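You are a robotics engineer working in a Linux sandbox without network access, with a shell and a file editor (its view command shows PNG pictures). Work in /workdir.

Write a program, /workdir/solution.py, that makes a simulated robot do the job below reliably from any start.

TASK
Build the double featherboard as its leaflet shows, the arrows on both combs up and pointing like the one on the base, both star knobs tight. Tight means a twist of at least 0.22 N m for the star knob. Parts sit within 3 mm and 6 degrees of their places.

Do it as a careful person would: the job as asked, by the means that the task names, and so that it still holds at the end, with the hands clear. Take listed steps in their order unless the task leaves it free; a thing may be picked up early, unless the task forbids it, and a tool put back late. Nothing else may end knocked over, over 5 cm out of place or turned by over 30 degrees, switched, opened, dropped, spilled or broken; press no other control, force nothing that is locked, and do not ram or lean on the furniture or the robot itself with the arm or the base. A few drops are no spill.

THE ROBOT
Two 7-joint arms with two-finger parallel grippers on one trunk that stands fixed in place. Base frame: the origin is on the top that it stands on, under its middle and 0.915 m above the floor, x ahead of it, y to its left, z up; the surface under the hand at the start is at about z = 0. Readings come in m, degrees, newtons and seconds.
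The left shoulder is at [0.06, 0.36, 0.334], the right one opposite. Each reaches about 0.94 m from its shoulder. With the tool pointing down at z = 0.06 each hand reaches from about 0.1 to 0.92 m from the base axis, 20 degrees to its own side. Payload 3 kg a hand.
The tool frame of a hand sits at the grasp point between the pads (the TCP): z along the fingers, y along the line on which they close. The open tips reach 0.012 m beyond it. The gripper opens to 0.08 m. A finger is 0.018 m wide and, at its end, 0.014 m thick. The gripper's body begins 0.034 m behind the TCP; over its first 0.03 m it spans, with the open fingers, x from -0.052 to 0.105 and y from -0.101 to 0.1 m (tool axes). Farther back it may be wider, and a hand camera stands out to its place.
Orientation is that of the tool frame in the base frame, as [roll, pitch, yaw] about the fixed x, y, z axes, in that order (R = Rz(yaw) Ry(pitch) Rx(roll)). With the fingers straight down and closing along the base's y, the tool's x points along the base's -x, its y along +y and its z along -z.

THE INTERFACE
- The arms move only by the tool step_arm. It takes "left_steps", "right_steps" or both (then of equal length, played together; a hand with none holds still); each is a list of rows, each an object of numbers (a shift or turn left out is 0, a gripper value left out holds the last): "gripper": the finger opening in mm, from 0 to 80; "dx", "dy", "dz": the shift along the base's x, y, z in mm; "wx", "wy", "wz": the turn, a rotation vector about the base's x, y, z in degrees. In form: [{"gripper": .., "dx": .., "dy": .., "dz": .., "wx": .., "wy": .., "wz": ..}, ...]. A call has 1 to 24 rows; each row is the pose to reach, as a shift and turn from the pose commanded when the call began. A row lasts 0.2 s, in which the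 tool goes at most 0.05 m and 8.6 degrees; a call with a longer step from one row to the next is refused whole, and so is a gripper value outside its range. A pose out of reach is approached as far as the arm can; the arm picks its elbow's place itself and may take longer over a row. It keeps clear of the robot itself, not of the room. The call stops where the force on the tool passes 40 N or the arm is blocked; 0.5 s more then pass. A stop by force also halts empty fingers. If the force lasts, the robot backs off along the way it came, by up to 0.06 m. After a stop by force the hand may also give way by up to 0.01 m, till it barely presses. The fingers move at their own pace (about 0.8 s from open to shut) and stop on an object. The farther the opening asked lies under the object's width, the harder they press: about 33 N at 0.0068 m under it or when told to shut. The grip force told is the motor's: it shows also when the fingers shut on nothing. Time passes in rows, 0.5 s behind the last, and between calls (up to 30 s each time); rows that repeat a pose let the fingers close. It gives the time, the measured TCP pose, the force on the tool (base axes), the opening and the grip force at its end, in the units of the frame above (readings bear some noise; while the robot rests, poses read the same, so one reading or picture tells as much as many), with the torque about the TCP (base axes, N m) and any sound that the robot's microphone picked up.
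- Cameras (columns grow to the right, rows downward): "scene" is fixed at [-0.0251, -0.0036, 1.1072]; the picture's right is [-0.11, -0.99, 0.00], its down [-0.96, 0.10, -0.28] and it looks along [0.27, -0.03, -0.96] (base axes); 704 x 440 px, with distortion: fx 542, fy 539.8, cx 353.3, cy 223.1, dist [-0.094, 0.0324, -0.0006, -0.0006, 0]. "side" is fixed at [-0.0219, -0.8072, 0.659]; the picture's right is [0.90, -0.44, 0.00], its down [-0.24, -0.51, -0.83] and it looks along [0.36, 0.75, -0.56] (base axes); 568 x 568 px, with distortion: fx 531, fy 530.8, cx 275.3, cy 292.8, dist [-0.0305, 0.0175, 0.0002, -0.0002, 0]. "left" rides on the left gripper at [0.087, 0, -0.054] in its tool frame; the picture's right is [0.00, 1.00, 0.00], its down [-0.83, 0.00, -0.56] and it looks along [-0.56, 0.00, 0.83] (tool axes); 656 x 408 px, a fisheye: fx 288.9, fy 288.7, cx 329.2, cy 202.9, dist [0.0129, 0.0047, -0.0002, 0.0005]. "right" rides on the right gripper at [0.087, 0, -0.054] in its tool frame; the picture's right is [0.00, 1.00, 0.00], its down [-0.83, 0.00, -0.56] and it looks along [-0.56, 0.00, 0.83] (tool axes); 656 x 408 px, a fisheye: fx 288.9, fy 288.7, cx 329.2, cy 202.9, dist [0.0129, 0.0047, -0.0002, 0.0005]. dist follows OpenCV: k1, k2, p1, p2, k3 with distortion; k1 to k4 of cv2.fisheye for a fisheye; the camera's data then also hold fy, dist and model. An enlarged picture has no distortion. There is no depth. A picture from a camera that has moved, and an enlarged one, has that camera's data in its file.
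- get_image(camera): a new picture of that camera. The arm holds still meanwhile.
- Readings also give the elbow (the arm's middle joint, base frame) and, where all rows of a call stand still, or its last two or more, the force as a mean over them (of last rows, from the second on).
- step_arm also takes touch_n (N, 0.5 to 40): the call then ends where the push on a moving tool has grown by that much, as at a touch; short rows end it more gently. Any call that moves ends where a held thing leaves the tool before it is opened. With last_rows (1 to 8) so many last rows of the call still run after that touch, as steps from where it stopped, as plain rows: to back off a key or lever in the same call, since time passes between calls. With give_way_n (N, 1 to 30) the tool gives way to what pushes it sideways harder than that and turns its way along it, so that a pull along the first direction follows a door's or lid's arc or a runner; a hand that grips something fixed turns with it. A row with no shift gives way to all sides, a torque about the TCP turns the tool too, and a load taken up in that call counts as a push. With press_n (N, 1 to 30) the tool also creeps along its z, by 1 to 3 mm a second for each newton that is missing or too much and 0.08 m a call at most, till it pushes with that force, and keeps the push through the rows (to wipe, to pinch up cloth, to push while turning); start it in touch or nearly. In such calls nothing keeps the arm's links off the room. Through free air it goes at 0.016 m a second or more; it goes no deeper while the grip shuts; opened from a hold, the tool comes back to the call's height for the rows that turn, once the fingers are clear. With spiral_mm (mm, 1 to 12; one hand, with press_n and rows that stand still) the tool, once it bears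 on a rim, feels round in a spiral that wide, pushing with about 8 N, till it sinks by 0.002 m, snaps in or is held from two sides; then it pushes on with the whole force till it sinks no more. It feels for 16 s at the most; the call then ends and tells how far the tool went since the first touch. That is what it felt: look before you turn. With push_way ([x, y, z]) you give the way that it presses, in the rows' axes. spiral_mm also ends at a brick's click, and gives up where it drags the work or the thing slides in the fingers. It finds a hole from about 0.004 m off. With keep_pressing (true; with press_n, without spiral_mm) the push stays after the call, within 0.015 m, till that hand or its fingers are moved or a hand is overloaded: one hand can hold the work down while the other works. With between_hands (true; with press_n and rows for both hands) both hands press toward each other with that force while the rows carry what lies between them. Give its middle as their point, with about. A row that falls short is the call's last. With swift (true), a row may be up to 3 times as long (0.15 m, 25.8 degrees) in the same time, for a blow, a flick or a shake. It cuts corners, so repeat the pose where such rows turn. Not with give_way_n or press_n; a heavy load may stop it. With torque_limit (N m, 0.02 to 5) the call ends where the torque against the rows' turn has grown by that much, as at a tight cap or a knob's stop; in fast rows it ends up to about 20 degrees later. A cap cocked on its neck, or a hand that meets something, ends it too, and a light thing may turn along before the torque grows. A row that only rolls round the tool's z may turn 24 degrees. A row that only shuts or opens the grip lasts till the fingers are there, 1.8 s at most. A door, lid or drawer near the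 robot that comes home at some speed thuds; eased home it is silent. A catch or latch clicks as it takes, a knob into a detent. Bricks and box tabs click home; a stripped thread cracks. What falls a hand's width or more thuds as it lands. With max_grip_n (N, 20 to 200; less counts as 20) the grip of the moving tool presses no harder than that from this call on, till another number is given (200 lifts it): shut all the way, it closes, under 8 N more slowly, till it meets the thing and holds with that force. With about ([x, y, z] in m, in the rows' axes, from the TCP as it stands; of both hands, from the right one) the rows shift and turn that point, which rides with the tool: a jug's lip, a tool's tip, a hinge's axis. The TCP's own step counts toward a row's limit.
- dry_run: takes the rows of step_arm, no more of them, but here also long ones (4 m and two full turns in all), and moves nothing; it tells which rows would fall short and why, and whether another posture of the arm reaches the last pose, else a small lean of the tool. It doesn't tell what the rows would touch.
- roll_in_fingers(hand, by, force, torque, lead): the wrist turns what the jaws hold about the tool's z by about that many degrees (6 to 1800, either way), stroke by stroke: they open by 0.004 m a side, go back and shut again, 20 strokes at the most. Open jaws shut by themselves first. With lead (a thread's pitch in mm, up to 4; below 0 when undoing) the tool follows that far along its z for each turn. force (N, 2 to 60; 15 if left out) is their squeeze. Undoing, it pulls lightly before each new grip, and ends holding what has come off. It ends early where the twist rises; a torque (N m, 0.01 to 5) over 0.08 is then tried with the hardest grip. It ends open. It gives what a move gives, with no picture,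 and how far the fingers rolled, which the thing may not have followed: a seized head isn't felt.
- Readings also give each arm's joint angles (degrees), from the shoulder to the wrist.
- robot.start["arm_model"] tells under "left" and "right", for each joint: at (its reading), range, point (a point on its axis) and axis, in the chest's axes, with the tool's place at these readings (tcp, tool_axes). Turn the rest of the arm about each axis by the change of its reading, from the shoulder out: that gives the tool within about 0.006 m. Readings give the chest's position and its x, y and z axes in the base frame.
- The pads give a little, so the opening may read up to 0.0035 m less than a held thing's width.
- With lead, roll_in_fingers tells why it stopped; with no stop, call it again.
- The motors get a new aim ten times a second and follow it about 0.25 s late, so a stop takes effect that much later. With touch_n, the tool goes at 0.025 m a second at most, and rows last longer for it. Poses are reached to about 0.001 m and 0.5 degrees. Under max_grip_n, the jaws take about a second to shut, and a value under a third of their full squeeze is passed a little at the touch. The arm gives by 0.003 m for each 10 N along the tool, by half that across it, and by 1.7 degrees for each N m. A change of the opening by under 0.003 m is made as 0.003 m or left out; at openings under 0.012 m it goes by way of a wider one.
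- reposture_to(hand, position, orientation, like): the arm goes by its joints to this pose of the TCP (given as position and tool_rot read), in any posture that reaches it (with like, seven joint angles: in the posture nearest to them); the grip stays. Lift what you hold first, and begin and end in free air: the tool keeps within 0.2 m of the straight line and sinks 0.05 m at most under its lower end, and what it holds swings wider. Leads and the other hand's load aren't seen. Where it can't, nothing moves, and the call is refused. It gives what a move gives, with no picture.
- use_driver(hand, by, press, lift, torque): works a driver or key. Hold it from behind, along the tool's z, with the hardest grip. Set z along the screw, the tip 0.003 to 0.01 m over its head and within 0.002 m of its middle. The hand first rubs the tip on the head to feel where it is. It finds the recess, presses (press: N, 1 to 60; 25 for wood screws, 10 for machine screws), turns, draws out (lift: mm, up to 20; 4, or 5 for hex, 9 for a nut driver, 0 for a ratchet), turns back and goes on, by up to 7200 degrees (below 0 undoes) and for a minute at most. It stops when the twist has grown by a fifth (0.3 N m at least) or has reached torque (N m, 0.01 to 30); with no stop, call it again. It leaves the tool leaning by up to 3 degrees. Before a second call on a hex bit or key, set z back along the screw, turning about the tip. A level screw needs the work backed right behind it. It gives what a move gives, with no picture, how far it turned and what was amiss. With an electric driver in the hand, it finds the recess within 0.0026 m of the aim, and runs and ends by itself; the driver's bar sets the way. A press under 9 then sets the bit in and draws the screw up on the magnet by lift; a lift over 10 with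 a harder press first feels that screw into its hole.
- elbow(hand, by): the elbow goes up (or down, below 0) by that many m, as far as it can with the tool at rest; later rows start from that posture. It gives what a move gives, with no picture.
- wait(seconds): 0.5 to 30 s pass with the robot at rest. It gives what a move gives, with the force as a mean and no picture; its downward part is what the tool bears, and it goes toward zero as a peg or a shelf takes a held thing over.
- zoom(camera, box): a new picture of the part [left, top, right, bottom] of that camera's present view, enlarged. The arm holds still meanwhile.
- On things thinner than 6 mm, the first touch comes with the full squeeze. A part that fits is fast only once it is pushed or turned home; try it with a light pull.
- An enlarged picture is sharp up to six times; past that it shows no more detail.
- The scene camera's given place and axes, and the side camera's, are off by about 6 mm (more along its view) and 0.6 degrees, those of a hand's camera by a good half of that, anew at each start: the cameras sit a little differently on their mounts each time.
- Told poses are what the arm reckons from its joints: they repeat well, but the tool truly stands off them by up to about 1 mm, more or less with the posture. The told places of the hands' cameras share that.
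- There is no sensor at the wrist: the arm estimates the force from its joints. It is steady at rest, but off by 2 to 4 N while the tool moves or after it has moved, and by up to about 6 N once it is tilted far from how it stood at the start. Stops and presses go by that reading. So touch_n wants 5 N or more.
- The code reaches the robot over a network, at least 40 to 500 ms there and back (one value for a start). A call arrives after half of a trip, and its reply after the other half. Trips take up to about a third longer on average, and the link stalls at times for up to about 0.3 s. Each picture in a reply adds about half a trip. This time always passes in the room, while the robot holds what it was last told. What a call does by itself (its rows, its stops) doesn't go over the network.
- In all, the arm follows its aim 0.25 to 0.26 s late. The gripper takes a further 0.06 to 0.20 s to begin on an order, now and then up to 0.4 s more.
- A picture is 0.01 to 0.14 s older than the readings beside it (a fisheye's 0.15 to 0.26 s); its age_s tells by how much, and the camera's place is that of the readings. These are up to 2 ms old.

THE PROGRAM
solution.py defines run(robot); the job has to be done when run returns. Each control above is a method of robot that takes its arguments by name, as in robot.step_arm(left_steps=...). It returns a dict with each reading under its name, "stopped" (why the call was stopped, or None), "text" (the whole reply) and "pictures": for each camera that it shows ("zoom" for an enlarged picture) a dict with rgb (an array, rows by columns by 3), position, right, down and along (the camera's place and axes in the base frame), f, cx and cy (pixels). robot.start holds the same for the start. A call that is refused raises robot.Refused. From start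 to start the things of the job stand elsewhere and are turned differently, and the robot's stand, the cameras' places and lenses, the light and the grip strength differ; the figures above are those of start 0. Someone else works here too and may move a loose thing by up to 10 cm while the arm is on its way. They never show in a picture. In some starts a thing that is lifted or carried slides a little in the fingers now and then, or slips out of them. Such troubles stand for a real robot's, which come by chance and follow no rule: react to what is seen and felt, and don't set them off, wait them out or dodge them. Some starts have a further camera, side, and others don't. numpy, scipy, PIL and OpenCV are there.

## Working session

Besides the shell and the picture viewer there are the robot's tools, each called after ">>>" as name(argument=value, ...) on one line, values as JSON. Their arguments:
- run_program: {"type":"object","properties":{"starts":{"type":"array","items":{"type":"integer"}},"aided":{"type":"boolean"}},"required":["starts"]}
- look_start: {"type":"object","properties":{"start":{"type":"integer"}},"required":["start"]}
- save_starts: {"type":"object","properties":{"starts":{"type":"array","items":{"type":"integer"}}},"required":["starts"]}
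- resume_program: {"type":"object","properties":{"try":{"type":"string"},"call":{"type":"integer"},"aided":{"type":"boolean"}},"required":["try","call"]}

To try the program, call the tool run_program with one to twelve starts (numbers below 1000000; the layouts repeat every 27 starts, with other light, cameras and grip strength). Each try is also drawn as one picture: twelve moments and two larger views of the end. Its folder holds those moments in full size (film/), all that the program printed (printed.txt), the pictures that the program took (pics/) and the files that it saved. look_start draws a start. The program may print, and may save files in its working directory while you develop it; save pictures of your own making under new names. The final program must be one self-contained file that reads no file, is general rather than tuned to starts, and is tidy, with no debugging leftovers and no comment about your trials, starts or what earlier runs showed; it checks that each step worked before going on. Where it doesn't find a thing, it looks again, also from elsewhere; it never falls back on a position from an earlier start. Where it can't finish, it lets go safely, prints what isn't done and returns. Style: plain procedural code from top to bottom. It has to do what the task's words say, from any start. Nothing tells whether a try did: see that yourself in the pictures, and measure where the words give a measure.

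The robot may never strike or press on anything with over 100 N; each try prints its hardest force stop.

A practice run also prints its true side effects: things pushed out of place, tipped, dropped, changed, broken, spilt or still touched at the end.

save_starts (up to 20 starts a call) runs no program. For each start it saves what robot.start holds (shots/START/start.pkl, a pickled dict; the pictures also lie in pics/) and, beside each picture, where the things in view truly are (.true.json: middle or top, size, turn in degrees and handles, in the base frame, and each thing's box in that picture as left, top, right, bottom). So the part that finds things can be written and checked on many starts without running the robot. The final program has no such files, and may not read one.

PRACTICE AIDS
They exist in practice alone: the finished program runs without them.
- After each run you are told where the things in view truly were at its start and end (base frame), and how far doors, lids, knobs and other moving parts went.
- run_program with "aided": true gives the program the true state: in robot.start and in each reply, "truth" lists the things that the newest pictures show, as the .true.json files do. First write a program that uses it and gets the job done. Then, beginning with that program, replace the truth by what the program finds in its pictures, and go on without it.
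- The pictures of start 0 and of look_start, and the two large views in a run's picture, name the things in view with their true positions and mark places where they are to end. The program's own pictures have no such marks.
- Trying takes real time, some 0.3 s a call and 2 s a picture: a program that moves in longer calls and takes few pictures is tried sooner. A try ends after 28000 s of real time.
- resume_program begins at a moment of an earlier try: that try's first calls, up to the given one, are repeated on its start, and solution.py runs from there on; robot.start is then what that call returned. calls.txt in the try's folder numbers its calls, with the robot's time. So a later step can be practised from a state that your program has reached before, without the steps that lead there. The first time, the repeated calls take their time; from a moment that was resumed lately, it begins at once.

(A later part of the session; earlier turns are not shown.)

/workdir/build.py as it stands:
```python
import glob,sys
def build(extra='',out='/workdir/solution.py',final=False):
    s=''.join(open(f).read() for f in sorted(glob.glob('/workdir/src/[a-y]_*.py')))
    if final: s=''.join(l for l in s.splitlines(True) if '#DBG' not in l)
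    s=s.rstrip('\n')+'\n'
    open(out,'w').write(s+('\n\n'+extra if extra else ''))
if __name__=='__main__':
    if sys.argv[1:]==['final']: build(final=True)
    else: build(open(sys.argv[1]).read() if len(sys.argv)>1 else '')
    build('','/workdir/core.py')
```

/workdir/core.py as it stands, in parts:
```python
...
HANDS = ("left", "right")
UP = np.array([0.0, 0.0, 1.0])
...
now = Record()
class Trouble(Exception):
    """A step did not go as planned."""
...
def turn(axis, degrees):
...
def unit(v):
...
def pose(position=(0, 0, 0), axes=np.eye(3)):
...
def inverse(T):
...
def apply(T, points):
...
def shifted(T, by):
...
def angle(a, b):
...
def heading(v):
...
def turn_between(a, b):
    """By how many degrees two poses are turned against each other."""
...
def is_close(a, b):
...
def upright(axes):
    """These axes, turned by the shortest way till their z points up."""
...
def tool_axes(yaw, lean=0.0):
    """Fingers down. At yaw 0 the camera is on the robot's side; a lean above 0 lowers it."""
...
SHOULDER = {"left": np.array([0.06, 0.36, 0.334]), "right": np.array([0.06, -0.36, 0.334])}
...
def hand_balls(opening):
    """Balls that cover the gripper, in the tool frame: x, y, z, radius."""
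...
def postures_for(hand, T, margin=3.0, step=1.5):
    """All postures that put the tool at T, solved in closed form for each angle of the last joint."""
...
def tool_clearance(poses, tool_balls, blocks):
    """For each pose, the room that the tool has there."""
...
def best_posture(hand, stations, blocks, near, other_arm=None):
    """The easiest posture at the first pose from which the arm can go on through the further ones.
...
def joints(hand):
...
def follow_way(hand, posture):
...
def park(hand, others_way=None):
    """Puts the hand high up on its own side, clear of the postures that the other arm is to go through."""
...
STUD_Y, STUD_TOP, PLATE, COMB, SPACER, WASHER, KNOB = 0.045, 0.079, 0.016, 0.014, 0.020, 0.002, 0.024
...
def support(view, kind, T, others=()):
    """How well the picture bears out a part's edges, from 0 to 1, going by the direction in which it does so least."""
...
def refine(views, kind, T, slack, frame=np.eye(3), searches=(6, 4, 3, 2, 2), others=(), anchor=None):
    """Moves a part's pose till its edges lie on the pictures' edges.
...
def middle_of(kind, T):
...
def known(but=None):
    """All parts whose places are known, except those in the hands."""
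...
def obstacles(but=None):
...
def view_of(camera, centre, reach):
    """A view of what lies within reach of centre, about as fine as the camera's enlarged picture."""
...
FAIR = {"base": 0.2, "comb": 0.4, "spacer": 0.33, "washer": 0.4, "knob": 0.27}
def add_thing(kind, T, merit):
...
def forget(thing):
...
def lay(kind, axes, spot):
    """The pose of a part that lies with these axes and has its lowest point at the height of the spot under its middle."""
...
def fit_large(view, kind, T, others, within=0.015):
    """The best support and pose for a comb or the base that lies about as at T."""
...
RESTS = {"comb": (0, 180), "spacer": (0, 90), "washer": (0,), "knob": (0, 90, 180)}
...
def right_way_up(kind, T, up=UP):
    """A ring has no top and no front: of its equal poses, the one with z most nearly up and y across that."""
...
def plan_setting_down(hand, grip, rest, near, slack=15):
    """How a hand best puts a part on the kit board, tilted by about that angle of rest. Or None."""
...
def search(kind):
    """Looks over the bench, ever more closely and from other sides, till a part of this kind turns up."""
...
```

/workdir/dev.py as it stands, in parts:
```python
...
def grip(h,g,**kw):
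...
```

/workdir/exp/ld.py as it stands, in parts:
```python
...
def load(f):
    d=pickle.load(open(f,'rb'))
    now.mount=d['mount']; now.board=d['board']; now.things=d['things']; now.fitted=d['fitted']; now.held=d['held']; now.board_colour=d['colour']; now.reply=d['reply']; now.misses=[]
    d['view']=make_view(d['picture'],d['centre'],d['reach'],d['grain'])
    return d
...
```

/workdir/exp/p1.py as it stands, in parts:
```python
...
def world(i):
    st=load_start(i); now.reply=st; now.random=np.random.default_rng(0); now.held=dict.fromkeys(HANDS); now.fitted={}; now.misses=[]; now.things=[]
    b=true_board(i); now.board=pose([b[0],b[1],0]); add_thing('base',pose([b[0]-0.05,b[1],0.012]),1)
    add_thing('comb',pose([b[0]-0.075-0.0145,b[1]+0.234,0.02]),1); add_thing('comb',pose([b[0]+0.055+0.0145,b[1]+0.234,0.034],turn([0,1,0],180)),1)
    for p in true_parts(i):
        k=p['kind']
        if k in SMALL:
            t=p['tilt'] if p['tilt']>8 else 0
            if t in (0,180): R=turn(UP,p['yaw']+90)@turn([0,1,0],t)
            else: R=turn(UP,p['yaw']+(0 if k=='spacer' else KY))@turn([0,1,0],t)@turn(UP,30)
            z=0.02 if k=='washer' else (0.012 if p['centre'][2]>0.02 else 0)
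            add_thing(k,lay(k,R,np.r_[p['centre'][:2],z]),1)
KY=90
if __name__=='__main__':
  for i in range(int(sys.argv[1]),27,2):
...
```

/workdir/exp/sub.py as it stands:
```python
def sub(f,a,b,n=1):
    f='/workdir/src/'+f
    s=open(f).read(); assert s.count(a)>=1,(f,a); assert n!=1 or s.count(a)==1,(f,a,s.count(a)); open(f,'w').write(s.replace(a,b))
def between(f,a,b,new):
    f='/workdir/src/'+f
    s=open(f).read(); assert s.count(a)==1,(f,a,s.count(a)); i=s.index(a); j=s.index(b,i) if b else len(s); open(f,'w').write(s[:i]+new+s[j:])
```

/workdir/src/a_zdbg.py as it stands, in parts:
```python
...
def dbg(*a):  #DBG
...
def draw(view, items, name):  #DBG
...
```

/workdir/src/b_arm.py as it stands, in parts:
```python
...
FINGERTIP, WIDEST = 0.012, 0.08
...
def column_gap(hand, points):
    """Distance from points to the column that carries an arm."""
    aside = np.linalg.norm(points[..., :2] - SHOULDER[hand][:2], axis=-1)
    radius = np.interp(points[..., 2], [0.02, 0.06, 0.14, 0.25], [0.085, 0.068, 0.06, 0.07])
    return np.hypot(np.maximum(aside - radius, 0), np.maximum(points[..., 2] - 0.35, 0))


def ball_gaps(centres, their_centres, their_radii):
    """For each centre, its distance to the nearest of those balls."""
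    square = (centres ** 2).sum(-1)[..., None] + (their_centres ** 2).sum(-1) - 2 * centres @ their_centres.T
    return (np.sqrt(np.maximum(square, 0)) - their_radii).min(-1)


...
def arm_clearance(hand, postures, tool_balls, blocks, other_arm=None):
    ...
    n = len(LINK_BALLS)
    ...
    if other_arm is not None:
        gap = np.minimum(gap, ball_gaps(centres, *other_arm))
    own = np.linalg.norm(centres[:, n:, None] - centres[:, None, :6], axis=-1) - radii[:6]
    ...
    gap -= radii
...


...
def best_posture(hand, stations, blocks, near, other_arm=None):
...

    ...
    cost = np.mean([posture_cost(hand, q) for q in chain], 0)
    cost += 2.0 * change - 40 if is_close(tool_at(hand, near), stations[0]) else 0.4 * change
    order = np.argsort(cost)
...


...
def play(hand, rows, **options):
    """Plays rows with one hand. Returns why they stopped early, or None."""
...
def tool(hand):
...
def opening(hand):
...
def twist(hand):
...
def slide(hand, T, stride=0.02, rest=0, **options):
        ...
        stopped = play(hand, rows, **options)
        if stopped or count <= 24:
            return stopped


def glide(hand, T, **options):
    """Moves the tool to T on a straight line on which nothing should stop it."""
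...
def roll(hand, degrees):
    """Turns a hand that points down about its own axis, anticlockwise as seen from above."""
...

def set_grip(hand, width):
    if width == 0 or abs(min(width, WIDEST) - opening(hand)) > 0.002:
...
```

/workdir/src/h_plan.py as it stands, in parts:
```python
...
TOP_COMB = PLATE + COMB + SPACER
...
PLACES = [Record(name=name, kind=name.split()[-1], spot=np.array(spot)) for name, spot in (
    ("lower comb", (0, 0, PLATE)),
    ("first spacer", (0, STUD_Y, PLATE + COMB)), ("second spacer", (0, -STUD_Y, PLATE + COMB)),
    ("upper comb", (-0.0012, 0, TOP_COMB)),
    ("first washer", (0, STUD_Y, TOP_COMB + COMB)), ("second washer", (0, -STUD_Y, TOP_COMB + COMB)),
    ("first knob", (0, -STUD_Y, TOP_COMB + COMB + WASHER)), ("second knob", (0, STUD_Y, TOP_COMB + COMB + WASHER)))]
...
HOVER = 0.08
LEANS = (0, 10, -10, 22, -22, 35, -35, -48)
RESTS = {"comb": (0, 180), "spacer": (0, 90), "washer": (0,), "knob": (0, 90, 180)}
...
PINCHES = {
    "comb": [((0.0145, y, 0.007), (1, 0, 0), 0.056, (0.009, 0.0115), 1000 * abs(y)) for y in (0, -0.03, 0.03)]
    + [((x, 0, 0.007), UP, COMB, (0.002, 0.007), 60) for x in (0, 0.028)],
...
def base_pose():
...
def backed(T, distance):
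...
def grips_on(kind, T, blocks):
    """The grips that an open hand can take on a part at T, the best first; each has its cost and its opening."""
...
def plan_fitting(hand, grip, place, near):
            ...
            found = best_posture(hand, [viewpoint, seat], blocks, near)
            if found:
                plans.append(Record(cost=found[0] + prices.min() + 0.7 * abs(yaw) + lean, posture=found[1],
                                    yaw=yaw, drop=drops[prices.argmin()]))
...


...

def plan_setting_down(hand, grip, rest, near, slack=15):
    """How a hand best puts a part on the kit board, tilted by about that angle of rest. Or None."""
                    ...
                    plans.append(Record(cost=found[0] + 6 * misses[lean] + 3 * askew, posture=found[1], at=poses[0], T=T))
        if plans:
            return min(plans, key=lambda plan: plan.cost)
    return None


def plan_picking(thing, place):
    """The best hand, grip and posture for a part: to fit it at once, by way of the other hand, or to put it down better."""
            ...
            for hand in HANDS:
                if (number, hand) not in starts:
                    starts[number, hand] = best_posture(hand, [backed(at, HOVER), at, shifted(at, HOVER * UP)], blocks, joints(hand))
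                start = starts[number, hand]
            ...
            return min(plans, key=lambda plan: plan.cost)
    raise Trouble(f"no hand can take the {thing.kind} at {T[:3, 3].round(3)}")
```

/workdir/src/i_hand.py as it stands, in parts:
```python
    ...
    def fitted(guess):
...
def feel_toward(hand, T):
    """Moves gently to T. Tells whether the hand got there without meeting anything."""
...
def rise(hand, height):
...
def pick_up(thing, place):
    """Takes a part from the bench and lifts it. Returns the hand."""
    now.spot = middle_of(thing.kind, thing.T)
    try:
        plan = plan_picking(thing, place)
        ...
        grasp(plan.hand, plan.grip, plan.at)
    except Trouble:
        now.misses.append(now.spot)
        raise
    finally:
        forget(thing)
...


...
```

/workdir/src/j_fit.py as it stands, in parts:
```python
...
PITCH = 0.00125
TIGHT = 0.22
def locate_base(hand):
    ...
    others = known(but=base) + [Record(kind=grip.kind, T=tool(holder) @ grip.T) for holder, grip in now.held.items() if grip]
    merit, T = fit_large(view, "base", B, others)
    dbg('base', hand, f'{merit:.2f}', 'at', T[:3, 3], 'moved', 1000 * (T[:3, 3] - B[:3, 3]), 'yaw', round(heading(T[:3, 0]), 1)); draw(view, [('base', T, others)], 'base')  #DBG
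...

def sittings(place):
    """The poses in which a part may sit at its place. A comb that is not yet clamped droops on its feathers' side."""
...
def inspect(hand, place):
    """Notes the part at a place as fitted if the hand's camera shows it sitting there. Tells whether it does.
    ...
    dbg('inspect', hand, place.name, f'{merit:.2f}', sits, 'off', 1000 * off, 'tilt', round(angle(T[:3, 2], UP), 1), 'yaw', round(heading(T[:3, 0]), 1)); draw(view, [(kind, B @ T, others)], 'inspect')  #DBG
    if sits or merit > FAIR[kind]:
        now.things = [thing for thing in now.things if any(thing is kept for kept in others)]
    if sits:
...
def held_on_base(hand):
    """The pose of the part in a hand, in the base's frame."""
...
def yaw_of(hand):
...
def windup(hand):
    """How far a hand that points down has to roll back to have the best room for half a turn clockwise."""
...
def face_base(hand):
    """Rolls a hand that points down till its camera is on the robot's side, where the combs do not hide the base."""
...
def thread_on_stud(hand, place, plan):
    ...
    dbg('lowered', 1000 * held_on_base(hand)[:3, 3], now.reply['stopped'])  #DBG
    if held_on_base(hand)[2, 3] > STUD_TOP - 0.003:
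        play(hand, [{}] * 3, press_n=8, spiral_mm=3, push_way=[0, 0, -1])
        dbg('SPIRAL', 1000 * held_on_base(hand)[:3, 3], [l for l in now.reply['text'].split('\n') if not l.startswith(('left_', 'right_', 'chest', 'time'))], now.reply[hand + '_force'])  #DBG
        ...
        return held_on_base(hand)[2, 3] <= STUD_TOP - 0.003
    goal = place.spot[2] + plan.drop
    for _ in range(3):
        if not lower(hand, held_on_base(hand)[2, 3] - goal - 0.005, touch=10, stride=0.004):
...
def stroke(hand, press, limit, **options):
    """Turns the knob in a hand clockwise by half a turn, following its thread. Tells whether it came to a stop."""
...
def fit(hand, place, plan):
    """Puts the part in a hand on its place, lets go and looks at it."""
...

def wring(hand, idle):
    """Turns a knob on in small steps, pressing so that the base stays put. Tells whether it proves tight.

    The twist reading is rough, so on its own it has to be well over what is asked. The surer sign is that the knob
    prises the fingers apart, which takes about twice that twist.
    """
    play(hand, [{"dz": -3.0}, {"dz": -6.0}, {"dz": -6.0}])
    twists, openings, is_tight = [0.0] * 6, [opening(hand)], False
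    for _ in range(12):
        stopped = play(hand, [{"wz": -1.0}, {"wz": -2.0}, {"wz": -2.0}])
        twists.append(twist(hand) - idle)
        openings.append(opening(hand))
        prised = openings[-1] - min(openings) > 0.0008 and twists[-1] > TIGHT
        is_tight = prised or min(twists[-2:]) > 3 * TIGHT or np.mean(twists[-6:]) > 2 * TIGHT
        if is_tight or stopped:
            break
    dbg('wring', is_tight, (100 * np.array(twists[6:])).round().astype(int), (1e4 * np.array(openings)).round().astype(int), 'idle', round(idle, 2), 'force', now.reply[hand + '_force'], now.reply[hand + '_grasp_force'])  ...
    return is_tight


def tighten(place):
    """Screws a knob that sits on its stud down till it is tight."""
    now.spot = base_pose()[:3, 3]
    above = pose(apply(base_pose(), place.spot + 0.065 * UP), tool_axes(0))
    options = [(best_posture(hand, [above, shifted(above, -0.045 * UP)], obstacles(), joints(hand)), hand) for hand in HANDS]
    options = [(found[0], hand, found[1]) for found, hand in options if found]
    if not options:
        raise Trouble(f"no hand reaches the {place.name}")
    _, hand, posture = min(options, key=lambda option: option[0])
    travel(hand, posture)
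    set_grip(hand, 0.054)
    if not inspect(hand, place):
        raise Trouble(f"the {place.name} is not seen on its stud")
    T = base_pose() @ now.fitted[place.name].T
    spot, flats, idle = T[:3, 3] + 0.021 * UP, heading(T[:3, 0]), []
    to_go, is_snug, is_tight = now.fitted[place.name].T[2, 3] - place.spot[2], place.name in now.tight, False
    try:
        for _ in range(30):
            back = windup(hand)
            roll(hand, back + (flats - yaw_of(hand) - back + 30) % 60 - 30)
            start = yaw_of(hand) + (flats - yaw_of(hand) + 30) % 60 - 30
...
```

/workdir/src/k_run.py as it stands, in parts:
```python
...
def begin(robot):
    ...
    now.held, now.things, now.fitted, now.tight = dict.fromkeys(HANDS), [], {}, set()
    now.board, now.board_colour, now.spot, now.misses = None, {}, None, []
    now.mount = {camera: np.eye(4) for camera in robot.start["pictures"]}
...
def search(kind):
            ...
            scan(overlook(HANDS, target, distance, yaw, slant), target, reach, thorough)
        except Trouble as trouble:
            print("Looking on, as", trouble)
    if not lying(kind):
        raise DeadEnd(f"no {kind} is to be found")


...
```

```bash
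cd /workdir/exp && cat > e1.py <<'EOF'
from sub import *
sub('b_arm.py','''    """Distance from points to the column that carries an arm."""''','''    """Distance from points to the space round an arm's column that the robot does not go into."""''')
sub('b_arm.py','np.maximum(points[..., 2] - 0.35, 0))\n','np.maximum(points[..., 2] - 0.35, 0)) - 0.04\n')
sub('b_arm.py','gap = np.minimum(gap, ball_gaps(centres, *other_arm))','gap = np.minimum(gap, ball_gaps(centres, *other_arm) - 0.025)')
sub('b_arm.py','2.0 * change - 40 if','2.0 * change - 70 if')
sub('b_arm.py','''        if stopped or count <= 24:
            return stopped
''','''        if stopped or count <= 24:
            return stopped or ("the arm fell short" if np.linalg.norm(tool(hand)[:3, 3] - T[:3, 3]) > 0.005 else None)
''')
sub('h_plan.py','''                if (number, hand) not in starts:
''','''                if any(tried == hand and is_close(at, where) for tried, where in now.failed_grasps):
                    continue
                if (number, hand) not in starts:
''')
sub('h_plan.py','''    raise Trouble(f"no hand can take''','''    if now.failed_grasps:
        now.failed_grasps = []
        return plan_picking(thing, place)
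    raise Trouble(f"no hand can take''')
sub('k_run.py','now.board, now.board_colour, now.spot, now.misses = None, {}, None, []','now.board, now.board_colour, now.spot, now.misses, now.failed_grasps = None, {}, None, [], []')
between('i_hand.py','    now.spot = middle_of(thing.kind, thing.T)\n    try','        for _ in range(3):','''    now.spot, plan = middle_of(thing.kind, thing.T), None
    try:
        plan = plan_picking(thing, place)
''')
sub('i_hand.py','''    except Trouble:
        now.misses.append(now.spot)
        raise
''','''    except Trouble as trouble:
        now.failed_grasps += [(plan.hand, plan.at)] if plan else []
        now.misses += [] if isinstance(trouble, Refusal) else [now.spot]
        raise
''')
between('j_fit.py','    merit, T = fit_large(view, "base", B, others)','def sittings','''    for yaw in (0, -10, 10):
        merit, T = fit_large(view, "base", B @ pose(axes=turn(UP, yaw)), others)
        dbg('base', hand, f'{merit:.2f}', 'at', T[:3, 3], 'moved', 1000 * (T[:3, 3] - B[:3, 3]), 'yaw', round(heading(T[:3, 0]), 1)); draw(view, [('base', T, others)], 'base')  #DBG
        if merit > FAIR["base"]:
            base.T = T
            return True
    return False


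''')
between('j_fit.py','    if held_on_base(hand)[2, 3] > STUD_TOP - 0.003:\n        play','    goal = place.spot[2] + plan.drop','''    for feeling in ({}, {"spiral_mm": 3}):
        if held_on_base(hand)[2, 3] > STUD_TOP - 0.003:
            play(hand, [{}] * 3, press_n=8, push_way=[0, 0, -1], **feeling)
            dbg('SPIRAL', feeling, 1000 * held_on_base(hand)[:3, 3], [l for l in now.reply['text'].split('\\n') if 'since' in l], now.reply[hand + '_force'])  #DBG
    if held_on_base(hand)[2, 3] > STUD_TOP - 0.003 or grip.kind == "knob":
        return held_on_base(hand)[2, 3] <= STUD_TOP - 0.003
''')
sub('j_fit.py','''    if sits or merit > FAIR[kind]:
''','''    if 'upper comb' in now.fitted and kind != 'comb': watch_comb(hand)  #DBG
    if sits or merit > FAIR[kind]:
''')
between('j_fit.py','def wring(','    now.spot = base_pose()[:3, 3]\n    above','''def wring(hand, idle):
    """Turns a knob on in small steps, pressing so that the base stays put.

    Tells whether the knob prised the fingers apart, which takes more twist than is asked, and whether the twist read high.
    """
    play(hand, [{"dz": -3.0}, {"dz": -6.0}, {"dz": -6.0}])
    twists, openings = [0.0] * 6, [opening(hand)]
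    for _ in range(12):
        stopped = play(hand, [{"wz": -1.0}, {"wz": -2.0}, {"wz": -2.0}])
        twists.append(twist(hand) - idle)
        openings.append(opening(hand))
        prised = openings[-1] - min(openings) > 0.0007 and twists[-1] > TIGHT
        if prised or stopped or np.mean(twists[-4:]) > 3 * TIGHT:
            break
    dbg('wring', prised, (100 * np.array(twists[6:])).round().astype(int), (1e4 * np.array(openings)).round().astype(int), 'idle', round(idle, 2), 'force', now.reply[hand + '_force'], now.reply[hand + '_grasp_force'])  #DBG
    return prised, np.mean(twists[-4:]) > 2 * TIGHT


def screw_down(hand, place):
    """Turns a knob, grip by grip, till it comes to a stop, and then wrings it. Returns what the wringing tells."""
    T = base_pose() @ now.fitted[place.name].T
    spot, flats, idle = T[:3, 3] + 0.021 * UP, heading(T[:3, 0]), []
    to_go, is_snug = now.fitted[place.name].T[2, 3] - place.spot[2], place.name in now.tight
    while True:
        back = windup(hand)
        roll(hand, back + (flats - yaw_of(hand) - back + 30) % 60 - 30)
        start = yaw_of(hand) + (flats - yaw_of(hand) + 30) % 60 - 30
        if not idle:
            glide(hand, pose(spot + 0.02 * UP, tool_axes(start)))
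        if not feel_toward(hand, pose(spot, tool_axes(start))):
            raise Trouble(f"the fingers do not get round the {place.name}")
        idle.append(twist(hand))
        set_grip(hand, 0, force=20)
        if not 0.032 < opening(hand) < 0.042:
            raise Trouble(f"the fingers got no hold of the {place.name}")
        if is_snug:
            return wring(hand, np.mean(idle + [0]))
        is_snug = stroke(hand, 0.005, 0.65 if to_go > 0.0015 else 0.35) or to_go < -0.0012
        flats = yaw_of(hand)
        dbg('stroke', hand, round(start), round(flats), 'snug', is_snug, 'to go', round(1000 * to_go, 1), 'opening', opening(hand), 'twist', twist(hand), now.reply[hand + '_force'])  #DBG
        sunk = PITCH * ((start - flats + 90) % 360 - 90) / 360
        spot, to_go, is_snug = spot - sunk * UP, to_go - sunk, is_snug or sunk < PITCH / 4
        set_grip(hand, 0.054)


def tighten(place):
    """Screws a knob that sits on its stud down, and notes it as tight if it proves so.

    It does if it prises the fingers apart, or if it turns the base along while that is pressed onto the board.
    """
''')
between('j_fit.py','    T = base_pose() @ now.fitted[place.name].T\n    spot, flats, idle = T[:3, 3] + 0.021 * UP, heading(T[:3, 0]), []\n    to_go, is_snug, is_tight',None,'''    before = base_pose()
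    try:
        prised, reads_high = screw_down(hand, place)
    finally:
        set_grip(hand, 0.054)
        rise(hand, above[2, 3])
    face_base(hand)
    now.tight.discard(place.name)
    if not inspect(hand, place):
        raise Trouble(f"the {place.name} is not seen on its stud")
    is_down = now.fitted[place.name].T[2, 3] < place.spot[2] + 0.002
    if is_down and (prised or reads_high and turn_between(before, base_pose()) > 3):
        now.tight.add(place.name)
''')
between('b_arm.py','def set_grip(',None,'''def set_grip(hand, width, force=200):
    if width == 0 or abs(min(width, WIDEST) - opening(hand)) > 0.002:
        play(hand, [{"gripper": 1000 * float(min(width, WIDEST))}], max_grip_n=force)
''')
open('/workdir/src/a_zdbg.py','a').write('''def watch_comb(hand):  #DBG
    B, place = base_pose(), PLACES[3]  #DBG
    others = [t for t in known() if t.kind != 'comb' or t.T[2, 3] < 0.05]  #DBG
    view = view_of(hand, apply(B, [0.014, 0, 0.057]), 0.095)  #DBG
    fits = [refine([view], 'comb', B @ T, [5, 2, 1, 1, 4, 4], B[:3, :3], searches=(12, 8, 5, 3, 2, 2), others=others) for T in sittings(place)]  #DBG
    merit, T = max(((support(view, 'comb', T, others), inverse(B) @ T) for T in fits), key=lambda fit: fit[0])  #DBG
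    dbg('watch', f'{merit:.2f}', 1000 * (T[:3, 3] - [0, 0, TOP_COMB]), 'tilt', round(angle(T[:3, 2], UP), 1), 'yaw', round(heading(T[:3, 0]), 1))  #DBG
''')
EOF
python3 e1.py && cd .. && python3 build.py && cd exp && sed -i 's/now.misses=\[\];/now.misses=[]; now.failed_grasps=[];/' p1.py && sed -i 's/now.misses=\[\]/now.misses=[]; now.failed_grasps=[]/' ld.py && export OMP_NUM_THREADS=1 OPENBLAS_NUM_THREADS=1 && (python3 p1.py 0 > p1a.txt & python3 p1.py 1 > p1b.txt; wait) ; cat p1a.txt p1b.txt | sort -n | python3 -c "
import sys,re
for l in sys.stdin:
    h,*r=l.strip().split(' ',2); parts=r[1].split(' | ')
    print(h,r[0],' | '.join(re.sub(r' [\d.]+s$','',p) for p in parts if 'FAIL' in p or not re.match(r'.:.f l(\d|10|11) g\d\d? c(\d\d?|[12]\d\d) ',p) and not re.match(r'c:.h l\d g0 ',p)))"
```

```text
0 12 c:lh l10 g20 c280 | k:lf l0 g102 c163
1 11 c:lh l10 g20 c271 | k:rf l0 g110 c316
2 11 c:lh l10 g20 c257
3 14 c:rs l10 g50 c162 | c:lh l10 g20 c310 | k:ls l10 g60 c469 | k:rs l48 g138 c272
4 14 FAIL no hand can take the comb at [0.22  0.334 0.02 ] | c:rh l0 g30 c395 | w:lf l0 g20 c326
5 11 c:rs l10 g50 c170 | c:lh l10 g20 c314
6 10 s:rs l0 g80 c340 | s:rs l48 g128 c216 | c:lh l10 g20 c255
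7 11 c:lh l0 g30 c273
8 16 s:ls l0 g80 c293 | s:rs l35 g102 c235 | c:lh l10 g20 c275
9 10 FAIL no hand can take the comb at [0.22  0.334 0.02 ] | c:rh l10 g20 c391 | w:lf l0 g20 c321
10 17 c:lh l10 g20 c246 | k:rs l10 g60 c178 | k:rs l10 g60 c171 | k:ls l0 g40 c148 | k:rs l48 g136 c291
11 13 s:rs l15 g175 c471 | s:rs l0 g0 c127 | s:rs l0 g0 c127 | s:rs l0 g0 c127 | c:lh l10 g20 c294 | k:ls l22 g44 c248
12 8 c:lh l0 g30 c265 | k:lf l0 g110 c270
13 10 c:lh l0 g30 c314 | w:lf l10 g60 c318 | FAIL no hand can take the knob at [ 0.173 -0.443  0.   ]
14 9 c:lh l10 g20 c251 | k:ls l10 g20 c223
15 12 c:lh l0 g30 c269
16 13 s:rs l0 g80 c316 | s:rs l48 g128 c236 | c:lh l0 g30 c270 | k:lf l0 g110 c272
17 13 s:rs l0 g80 c297 | s:rs l48 g128 c245 | c:lh l10 g20 c282 | k:ls l10 g135 c350
18 9 c:lh l10 g20 c288 | k:lf l0 g174 c227
19 10 c:rs l10 g50 c166 | c:lh l10 g20 c303
20 13 FAIL no hand can take the comb at [0.22  0.334 0.02 ] | c:rh l0 g30 c394 | w:lf l0 g20 c324
21 11 FAIL no hand can take the comb at [0.22  0.334 0.02 ] | c:rh l10 g20 c398 | w:lf l0 g20 c319
22 9 FAIL no hand can take the spacer at [ 0.187 -0.367  0.011] | c:lh l10 g20 c282 | k:ls l48 g194 c559
23 7 FAIL no hand can take the spacer at [ 0.183 -0.308  0.011]
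24 10 c:lh l10 g20 c261 | k:ls l10 g20 c202
25 10 c:rs l10 g50 c158 | c:lh l10 g20 c308 | k:rh l10 g60 c444
26 9 c:lh l10 g20 c259 | k:lf l0 g110 c190
```

```bash
cd /workdir && cat > exp/t1.py <<'EOF'
import re
def run(robot):
    now.robot, now.reply, now.random = robot, robot.start, np.random.default_rng(0)
    now.held, now.things, now.fitted = dict.fromkeys(HANDS), [], {}
    now.board = pose([0.31, 0.05, 0])
    park('left'); park('right')
    res = []
    hand = col = 'right'
    set_grip(hand, 0.04)
    for d in (0, 25, -35):
        for yaw, lean in ((0, -48), (0, -35), (0, -22), (180, 35), (180, 22), (0, -62)):
            u = turn(UP, d)[:, 0]
            axes = tool_axes(yaw + d, lean)
            try:
                q = best_posture(hand, [pose(SHOULDER[col] * [1, 1, 0] + u * 0.22 + 0.14 * UP, axes), pose(SHOULDER[col] * [1, 1, 0] + u * 0.2 + 0.06 * UP, axes)], [], joints(hand))
                if not q: print('none', d, yaw, lean); continue
                follow_way(hand, q[1])
            except Trouble as t:
                print('skip', d, yaw, lean, t); continue
            for z in (0.015,):
                poses = [pose(SHOULDER[col] * [1, 1, 0] + z * UP + u * r, axes) for r in np.linspace(0.2, 0.074, 22)]
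                here = tool(hand)
                rows = [dict(zip(("dx", "dy", "dz", "wx", "wy", "wz"), np.r_[1000 * (T[:3, 3] - here[:3, 3]), Rotation.from_matrix(T[:3, :3] @ here[:3, :3].T).as_rotvec(degrees=True)].tolist())) for T in poses]
                text = robot.dry_run(**{hand + '_steps': rows})['text']
                m = re.search(r'\(row (\d+): ([^;]*); short by ([\d.]+)', text)
                if m:
                    k = int(m.group(1)) - 1; T = shifted(poses[k], float(m.group(3)) * u)
                    print(d, yaw, lean, 'r', round(np.linalg.norm((T[:3, 3] - SHOULDER[col])[:2]), 3), m.group(2)[-46:], 'mine', tool_clearance([T], hand_balls(0.04), []).round(3), len(postures_for(hand, T)))
                else: print(d, yaw, lean, text[:60])
EOF
python3 build.py exp/t1.py
```

```text
(no output)
```

>>> resume_program(try="024_start57", call=1)

```text
start 57: the program ran to its end; ended at 33 s after 18 calls; force stops 0; side effects: none; picture: runs/028_start57/film.png
truly, at the start (base frame, m): maple featherboard comb middle [0.235, 0.284, 0.027], turned -90.0 degrees; aluminium spacer middle [0.169, 0.116, 0.022], turned -87.0 degrees; brass washer middle [0.22, -0.185, 0.021], turned 180.0 degrees; maple featherboard comb middle [0.365, 0.284, 0.027], turned -90.0 degrees; aluminium spacer middle [0.332, -0.081, 0.022], turned 117.0 degrees; brass washer middle [0.31, -0.185, 0.021], turned 180.0 degrees; star knob middle [0.266, -0.37, 0.018], turned 76.0 degrees; star knob middle [0.384, -0.023, 0.024], turned -150.0 degrees; trivet leaflet middle [0.581, -0.15, 0.133], turned -90.0 degrees; ear defenders middle [0.53, -0.466, 0.041], turned -90.0 degrees; featherboard leaflet middle [0.581, 0.29, 0.133], turned -90.0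 degrees; fixings box latch middle [0.414, -0.641, 0.141], turned to 0.0 degrees (shut 0.0, open 100.0); steel bench weight middle [0.27, -0.591, 0.101], turned -90.0 degrees; dowel box lid middle [0.27, -0.591, 0.068], turned -96.0 degrees; hinge middle [0.48, -0.695, 0.093], turned -90.0 degrees; dowel box middle [0.27, -0.591, 0.03], turned -96.0 degrees
truly, at the end (base frame, m): maple featherboard comb middle [0.235, 0.284, 0.027], turned -90.0 degrees; aluminium spacer middle [0.169, 0.116, 0.022], turned -87.0 degrees; brass washer middle [0.22, -0.185, 0.021], turned 180.0 degrees; maple featherboard comb middle [0.365, 0.284, 0.027], turned -90.0 degrees; aluminium spacer middle [0.332, -0.081, 0.022], turned 117.0 degrees; brass washer middle [0.31, -0.185, 0.021], turned 180.0 degrees; star knob middle [0.266, -0.37, 0.018], turned 76.0 degrees; star knob middle [0.384, -0.023, 0.024], turned -150.0 degrees; ear defenders middle [0.53, -0.466, 0.041], turned -90.0 degrees; steel bench weight middle [0.27, -0.591, 0.101], turned -90.0 degrees; dowel box lid middle [0.27, -0.591, 0.068], turned -96.0 degrees; featherboard base middle [0.237, 0.05, 0.051], turned -90.0 degrees; trivet leaflet middle [0.581, -0.15, 0.133], turned -90.0 degrees; featherboard leaflet middle [0.581, 0.29, 0.133], turned -90.0 degrees; dowel box middle [0.27, -0.591, 0.03], turned -96.0 degrees; blue kit board middle [0.31, 0.05, 0.01], turned -90.0 degrees
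truly, parts that move: fixings box latch turns from 0 (shut) to 100 (open) degrees: 0 at the start, 0 to 0 on the way, 0 at the end
0 0 -48 r 0.129 the arm would meet the robot's body mine [-0.007] 139
0 0 -35 r 0.153 the arm would meet the robot's body mine [-0.003] 90
none 0 0 -22
0 180 35 r 0.126 joint 4, 7 at its end (1 is at the shoulder) mine [-0.01] 12
none 0 180 22
0 0 -62 r 0.103 the arm would meet the robot's body mine [-0.033] 144
25 0 -48 r 0.132 the arm would meet the robot's body mine [-0.005] 133
25 0 -35 r 0.155 the arm would meet the robot's body mine [-0.001] 97
none 25 0 -22
25 180 35 r 0.124 joint 4, 7 at its end (1 is at the shoulder) mine [-0.012] 10
none 25 180 22
25 0 -62 r 0.106 the arm would meet the robot's body mine [-0.03] 138
skip -35 0 -48 the right arm has no room where it is to go
skip -35 0 -35 the right arm has no room where it is to go
none -35 0 -22
skip -35 180 35 the right arm has no room where it is to go
none -35 180 22
skip -35 0 -62 the right arm has no room where it is to go
```

```bash
cd /workdir/exp && cat > e1.py <<'EOF'
from sub import *
between('b_arm.py','    radius = np.interp(points[..., 2]','def ball_gaps','''    return np.hypot(aside, np.maximum(points[..., 2] - 0.35, 0)) - np.interp(points[..., 2], [0.14, 0.25], [0.104, 0.112])


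''')
sub('h_plan.py','for y in (0, -0.03, 0.03)]','for y in (0, -0.03, 0.03, -0.052, 0.052)]')
EOF
python3 e1.py && cd .. && python3 build.py && cd exp && cat > p1.sh <<'EOF'
export OMP_NUM_THREADS=1 OPENBLAS_NUM_THREADS=1
python3 p1.py 0 > p1a.txt & python3 p1.py 1 > p1b.txt; wait
cat p1a.txt p1b.txt | sort -n | python3 -c "
import sys,re
for l in sys.stdin:
    h,*r=l.strip().split(' ',2); parts=r[1].split(' | ')
    s=' | '.join(re.sub(r' [\d.]+s$','',p) for p in parts if 'FAIL' in p or not re.match(r'.:.f l(\d|10|11) g\d\d? c(-?\d\d?|[123]\d\d) ',p) and not re.match(r'c:.h l\d+ g\d\d? ',p))
    if s: print(h,r[0],s)"
EOF
bash p1.sh
```

```text
0 7 k:lf l0 g102 c163
1 7 k:rf l0 g110 c316
3 8 c:rf l22 g96 c294 | k:ls l10 g60 c474 | k:rs l48 g138 c272
4 8 c:rf l22 g96 c306
5 7 c:rf l22 g96 c297
6 9 s:rs l0 g80 c340 | s:rs l48 g128 c216
8 9 s:ls l0 g80 c293 | s:rs l35 g102 c235
9 8 c:rf l22 g96 c307
10 11 k:rs l10 g60 c178 | k:rs l10 g60 c171 | k:ls l0 g40 c148 | k:rs l48 g136 c291
11 11 s:rs l15 g175 c471 | s:rs l0 g0 c127 | s:rs l0 g0 c127 | s:rs l0 g0 c127 | k:ls l22 g44 c248
12 8 k:lf l0 g110 c270
13 8 FAIL no hand can take the knob at [ 0.173 -0.443  0.   ]
14 8 k:ls l10 g20 c227
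16 9 s:rs l0 g80 c316 | s:rs l48 g128 c236 | k:lf l0 g110 c272
17 10 s:rs l0 g80 c297 | s:rs l48 g128 c245 | k:ls l10 g135 c350
18 8 k:lf l0 g174 c227
19 9 c:rf l22 g96 c296
20 9 c:rf l22 g96 c306
21 9 c:rf l22 g96 c309
22 7 FAIL no hand can take the spacer at [ 0.187 -0.367  0.011] | k:ls l48 g194 c559
23 8 s:ls l22 g173 c425 | s:rs l48 g145 c260
24 8 k:ls l10 g20 c201
25 9 c:rf l22 g96 c292 | k:rh l10 g60 c444
26 7 k:lf l0 g110 c190
```

```bash
cd /workdir/exp && cat > p2.py <<'EOF'
from p1 import *
def story(i,kind,n=0):
    world(i)
    places=[p for p in PLACES]
    ths=sorted([t for t in now.things if t.kind==kind],key=lambda t:-(angle(t.T[:3,2],UP)>8)*10+t.T[2,3])
    th=ths[n]; place=[p for p in PLACES if p.kind==kind][1]
    for p in PLACES[:PLACES.index(place)]:
        now.fitted[p.name]=Record(kind=p.kind,T=pose(p.spot))
        forget([t for t in now.things if t.kind==p.kind and t is not th][0])
    print(i,'board',now.board[:2,3],kind,middle_of(kind,th.T),th.T[:3,2])
    for rnd in range(5):
        t=time.time()
        try: pl=plan_picking(th,place)
        except Trouble as e: print('  FAIL',e); return th
        print(f"  {pl.hand} {pl.sequel.__name__} lean {angle(pl.at[:3,2],-UP):.0f} z {pl.at[:3,2]} g{pl.grip.cost:.0f} c{pl.cost:.0f} {time.time()-t:.1f}s")
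        forget(th)
        if pl.sequel is not plan_setting_down: return
        for rest,slack in [(rest, 18) for rest in RESTS[kind]] + [(0, 180)]:
            sd=plan_setting_down(pl.hand,pl.grip,rest,pl.posture,slack)
            if sd: break
        R=right_way_up(th.kind,sd.T)[:3,:3]
        if rest==0 or rest==180: R=upright(R@np.diag([1,1,1] if R[2,2]>0 else [1,-1,-1]))@np.diag([1,1,1] if R[2,2]>0 else [1,-1,-1])
        else: z=unit(R[:,2]*[1,1,0]); R=turn(np.cross(R[:,2],z)+1e-9,angle(R[:,2],z))@R
        th=add_thing(th.kind,lay(th.kind,R,np.r_[middle_of(th.kind,sd.T)[:2],0.012]),2)
        print('   -> rest',rest,middle_of(kind,th.T),th.T[:3,2])
if __name__=='__main__':
    for a in sys.argv[1:]:
        i,k=a.split(':'); story(int(i),{'s':'spacer','k':'knob','w':'washer'}[k])
EOF
export OMP_NUM_THREADS=1 OPENBLAS_NUM_THREADS=1; python3 p2.py 11:s 10:k 22:s 22:k 13:k 23:s
```

```text
Traceback (most recent call last):
  File "/workdir/exp/p2.py", line 28, in <module>
    i,k=a.split(':'); story(int(i),{'s':'spacer','k':'knob','w':'washer'}[k])
                      ~~~~~^^^^^^^^^^^^^^^^^^^^^^^^^^^^^^^^^^^^^^^^^^^^^^^^^^
  File "/workdir/exp/p2.py", line 5, in story
    ths=sorted([t for t in now.things if t.kind==kind],key=lambda t:-(angle(t.T[:3,2],UP)>8)*10+t.T[2,3])
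  File "/workdir/exp/p2.py", line 5, in <lambda>
    ths=sorted([t for t in now.things if t.kind==kind],key=lambda t:-(angle(t.T[:3,2],UP)>8)*10+t.T[2,3])
                                                                    ^^^^^^^^^^^^^^^^^^^^^^^^
TypeError: The numpy boolean negative, the `-` operator, is not supported, use the `~` operator or the logical_not function instead.
```

```bash
cd /workdir/exp && sed -i 's/-(angle(t.T\[:3,2\],UP)>8)\*10/-10.0*(angle(t.T[:3,2],UP)>8)/' p2.py; export OMP_NUM_THREADS=1 OPENBLAS_NUM_THREADS=1; python3 p2.py 11:s 10:k 22:s 22:k 13:k 23:s
```

```text
11 board [0.31 0.  ] spacer [ 0.274 -0.406  0.011] [-1.    -0.017  0.   ]
  right plan_setting_down lean 15 z [-0.005  0.259 -0.966] g175 c471 0.4s
   -> rest 90 [ 0.385 -0.32   0.023] [-1.  0.  0.]
  right plan_setting_down lean 0 z [ 0.  0. -1.] g0 c127 0.9s
   -> rest 90 [ 0.385 -0.32   0.023] [-1.  0.  0.]
  right plan_setting_down lean 0 z [ 0.  0. -1.] g0 c127 0.8s
   -> rest 90 [ 0.385 -0.32   0.023] [-1.  0.  0.]
  right plan_setting_down lean 0 z [ 0.  0. -1.] g0 c127 0.8s
   -> rest 90 [ 0.385 -0.32   0.023] [-1.  0.  0.]
  right plan_setting_down lean 0 z [ 0.  0. -1.] g0 c127 0.8s
   -> rest 90 [ 0.385 -0.32   0.023] [-1.  0.  0.]
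10 board [0.36 0.15] knob [0.174 0.039 0.018] [-0.978 -0.208  0.   ]
  right plan_setting_down lean 10 z [-0.17  -0.036 -0.985] g60 c178 0.9s
   -> rest 90 [ 0.335 -0.17   0.03 ] [-0.707 -0.707 -0.   ]
  right plan_setting_down lean 0 z [-0.  0. -1.] g40 c175 1.1s
   -> rest 90 [ 0.36 -0.17  0.03] [-0.707 -0.707 -0.   ]
  left plan_setting_down lean 0 z [-0. -0. -1.] g40 c148 1.0s
   -> rest 90 [ 0.36 -0.17  0.03] [-0.707  0.707 -0.   ]
  right plan_setting_down lean 48 z [ 0.525 -0.525 -0.669] g136 c291 0.6s
   -> rest 0 [ 0.335 -0.17   0.024] [ 0. -0.  1.]
  right plan_fitting lean 0 z [-0.  0. -1.] g0 c121 1.0s
22 board [0.36 0.  ] spacer [ 0.186 -0.357  0.011] [-0.052  0.999  0.   ]
  FAIL no hand can take the spacer at [ 0.187 -0.367  0.011]
22 board [0.36 0.  ] knob [ 0.288 -0.403  0.018] [0.017 1.    0.   ]
  left plan_setting_down lean 48 z [-0.013 -0.743 -0.669] g194 c559 0.4s
   -> rest 0 [ 0.335 -0.32   0.024] [ 0. -0.  1.]
  left plan_fitting lean 0 z [ 0.  0. -1.] g0 c163 0.5s
13 board [ 0.31 -0.05] knob [ 0.173 -0.443  0.012] [0. 0. 1.]
  FAIL no hand can take the knob at [ 0.173 -0.443  0.   ]
23 board [0.36 0.  ] spacer [ 0.183 -0.298  0.011] [0.017 1.    0.   ]
  left plan_setting_down lean 22 z [-0.375  0.007 -0.927] g173 c425 0.1s
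   -> rest 90 [ 0.335 -0.16   0.023] [ 0.707 -0.707  0.   ]
  right plan_setting_down lean 48 z [-0.525  0.525 -0.669] g145 c260 0.7s
   -> rest 0 [ 0.41  -0.16   0.022] [-0. -0.  1.]
  right plan_fitting lean 0 z [ 0.  0. -1.] g0 c94 1.2s
```

```bash
cd /workdir/exp && cat > e1.py <<'EOF'
from sub import *
sub('h_plan.py','LEANS = (0, 10, -10, 22, -22, 35, -35, -48)','LEANS = (0, 10, -10, 22, -22, 28, 35, -35, -42, -48)')
sub('h_plan.py','''def plan_setting_down(''','''def effort_to_stand_up(kind, T, blocks):
    """What it costs a hand to get at a part on its side, leaning far over its top end so as to stand it up."""
    costs = [np.inf]
    for top, hand in itertools.product((T[:3, 2], -T[:3, 2])[:1 + (kind == "spacer")], HANDS):
        at = pose(middle_of(kind, T) + 0.01 * UP, tool_axes(heading(top), LEANS[-1]))
        if tool_clearance([at, backed(at, HOVER)], hand_balls(0.05), blocks).min() > 0.005:
            costs += (best_posture(hand, [backed(at, HOVER), at], blocks, joints(hand)) or [])[:1]
    return min(costs)


def plan_setting_down(''')
between('h_plan.py','                if found:\n                    # A part on its side','        if plans:\n            return min(plans, key=lambda plan: plan.cost)\n    return None\n\n\ndef plan_picking','''                cost = found[0] + (effort_to_stand_up(grip.kind, T, blocks) if rest == 90 else 0) if found else np.inf
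                if np.isfinite(cost):
                    plans.append(Record(cost=cost + 6 * misses[lean], posture=found[1], at=poses[0], T=T))
''')
EOF
python3 e1.py && cd .. && python3 build.py && cd exp; export OMP_NUM_THREADS=1 OPENBLAS_NUM_THREADS=1; python3 p2.py 11:s 10:k 22:s 23:s; cat > t2.py <<'EOF'
from p2 import *
th=story(13,'knob')
blocks=obstacles(but=th)
for g in grips_on('knob',th.T,blocks):
    at=th.T@inverse(g.T)
    print(round(g.cost),at[:3,2],at[:3,0],[len(postures_for('right',T)) for T in (backed(at,HOVER),at,shifted(at,HOVER*UP))],[bool(best_posture('right',S,blocks,joints('right'))) for S in ([at],[backed(at,HOVER),at],[backed(at,HOVER),at,shifted(at,HOVER*UP)])])
EOF
python3 t2.py
```

```text
11 board [0.31 0.  ] spacer [ 0.274 -0.406  0.011] [-1.    -0.017  0.   ]
  right plan_setting_down lean 15 z [-0.005  0.259 -0.966] g175 c491 1.2s
   -> rest 90 [ 0.385 -0.32   0.023] [ 0. -1.  0.]
  right plan_setting_down lean 35 z [-0.     0.574 -0.819] g102 c268 1.5s
   -> rest 0 [ 0.31  -0.32   0.022] [-0. -0.  1.]
  left plan_fitting lean 0 z [ 0.  0. -1.] g0 c207 1.9s
10 board [0.36 0.15] knob [0.174 0.039 0.018] [-0.978 -0.208  0.   ]
  right plan_setting_down lean 0 z [-0.  0. -1.] g40 c195 3.8s
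   -> rest 90 [ 0.335 -0.17   0.03 ] [ 1. -0.  0.]
  right plan_setting_down lean 35 z [-0.574  0.    -0.819] g117 c241 3.0s
   -> rest 0 [ 0.36  -0.17   0.024] [-0. -0.  1.]
  right plan_fitting lean 0 z [ 0.  0. -1.] g0 c104 3.0s
22 board [0.36 0.  ] spacer [ 0.186 -0.357  0.011] [-0.052  0.999  0.   ]
  left plan_setting_down lean 28 z [-0.469 -0.025 -0.883] g238 c604 0.7s
   -> rest 90 [ 0.335 -0.32   0.023] [-1. -0.  0.]
  right plan_setting_down lean 42 z [-0.669  0.    -0.743] g116 c239 1.3s
   -> rest 0 [ 0.36  -0.32   0.022] [-0. -0.  1.]
  left plan_fitting lean 0 z [ 0.  0. -1.] g0 c199 3.1s
23 board [0.36 0.  ] spacer [ 0.183 -0.298  0.011] [0.017 1.    0.   ]
  left plan_setting_down lean 22 z [-0.375  0.007 -0.927] g173 c412 0.4s
   -> rest 90 [ 0.335 -0.16   0.023] [1. 0. 0.]
  right plan_setting_down lean 28 z [-0.469 -0.    -0.883] g88 c250 1.9s
   -> rest 0 [ 0.36  -0.16   0.022] [ 0. -0.  1.]
  right plan_fitting lean 0 z [ 0.  0. -1.] g0 c107 2.5s
13 board [ 0.31 -0.05] knob [ 0.173 -0.443  0.012] [0. 0. 1.]
  FAIL no hand can take the knob at [ 0.173 -0.443  0.   ]
200 [-0.295  0.231 -0.927] [ 0.731 -0.571 -0.375] [0, 88, 0] [True, False, False]
210 [-0.14   0.347 -0.927] [ 0.347 -0.86  -0.375] [0, 113, 0] [True, False, False]
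216 [-0.37   0.289 -0.883] [ 0.696 -0.544 -0.469] [14, 35, 0] [True, False, False]
223 [-0.176  0.435 -0.883] [ 0.331 -0.819 -0.469] [4, 51, 0] [False, False, False]
233 [-0.452  0.353 -0.819] [ 0.646 -0.504 -0.574] [102, 24, 4] [False, False, False]
240 [-0.371  0.052 -0.927] [ 0.918 -0.129 -0.375] [0, 88, 0] [True, False, False]
256 [-0.465  0.065 -0.883] [ 0.874 -0.123 -0.469] [10, 37, 0] [True, False, False]
273 [-0.568  0.08  -0.819] [ 0.811 -0.114 -0.574] [64, 18, 0] [False, False, False]
```

```bash
cd /workdir/exp && export OMP_NUM_THREADS=1 OPENBLAS_NUM_THREADS=1; cat > t2.py <<'EOF'
from p2 import *
th=story(13,'knob')
blocks=obstacles(but=th)
print(heading(th.T[:3,0]))
for yaw in (-68,-38,-8,22):
  for lean in (-42,-48,-54):
    at=backed(pose(apply(th.T,[0,0,0.018]),tool_axes(yaw,lean)),0.0085)
    S=[at,backed(at,0.05),backed(at,HOVER),shifted(at,HOVER*UP)]
    print(yaw,lean,tool_clearance(S,hand_balls(0.0535),blocks),tool_clearance(S,hand_balls(0.0535),[]),[len(postures_for('right',T)) for T in S],[bool(best_posture('right',[T],blocks,joints('right'))) for T in S], bool(best_posture('right',[S[2],S[0]],blocks,joints('right'))))
EOF
python3 t2.py; cd ..; ls shots/13/pics
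```

```text
13 board [ 0.31 -0.05] knob [ 0.173 -0.443  0.012] [0. 0. 1.]
  FAIL no hand can take the knob at [ 0.173 -0.443  0.   ]
-38.0
-68 -42 [-0.     0.02   0.001 -0.006] [-0.     0.027  0.043 -0.006] [111, 143, 154, 42] [False, False, False, True] False
-68 -48 [-0.     0.009 -0.012  0.005] [0.01  0.041 0.06  0.005] [129, 141, 146, 136] [False, False, False, True] False
-68 -54 [-0.001 -0.001 -0.024  0.014] [0.014 0.053 0.077 0.014] [132, 141, 142, 161] [False, False, False, False] False
-38 -42 [-0.001  0.031  0.022 -0.005] [ 0.001  0.032  0.05  -0.005] [131, 147, 155, 92] [True, True, True, True] True
-38 -48 [-0.002  0.019  0.013  0.007] [0.013 0.048 0.069 0.007] [134, 145, 151, 159] [True, True, True, True] True
-38 -54 [-0.002  0.006  0.006  0.02 ] [0.025 0.064 0.087 0.02 ] [134, 143, 146, 169] [True, False, False, True] False
-8 -42 [-0.001  0.027  0.044 -0.006] [-0.     0.027  0.044 -0.006] [133, 150, 156, 60] [True, True, True, True] True
-8 -48 [-0.002  0.032  0.045  0.005] [0.01  0.042 0.062 0.005] [136, 150, 155, 160] [True, True, True, True] True
-8 -54 [-0.002  0.027  0.042  0.016] [0.016 0.056 0.079 0.016] [137, 147, 151, 167] [True, True, True, True] True
22 -42 [-0.009  0.02   0.031 -0.01 ] [-0.009  0.02   0.031 -0.01 ] [44, 82, 151, 2] [False, True, True, False] False
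22 -48 [-0.005  0.027  0.045 -0.005] [-0.005  0.027  0.045 -0.005] [108, 147, 154, 40] [True, True, True, False] True
22 -54 [-0.003  0.026  0.044 -0.001] [-0.001  0.03   0.05  -0.001] [137, 150, 154, 102] [True, True, True, True] True
000_left.json
000_left.png
000_left.true.json
000_right.json
000_right.png
000_right.true.json
000_scene.json
000_scene.png
000_scene.true.json
000_side.json
000_side.png
000_side.true.json
```

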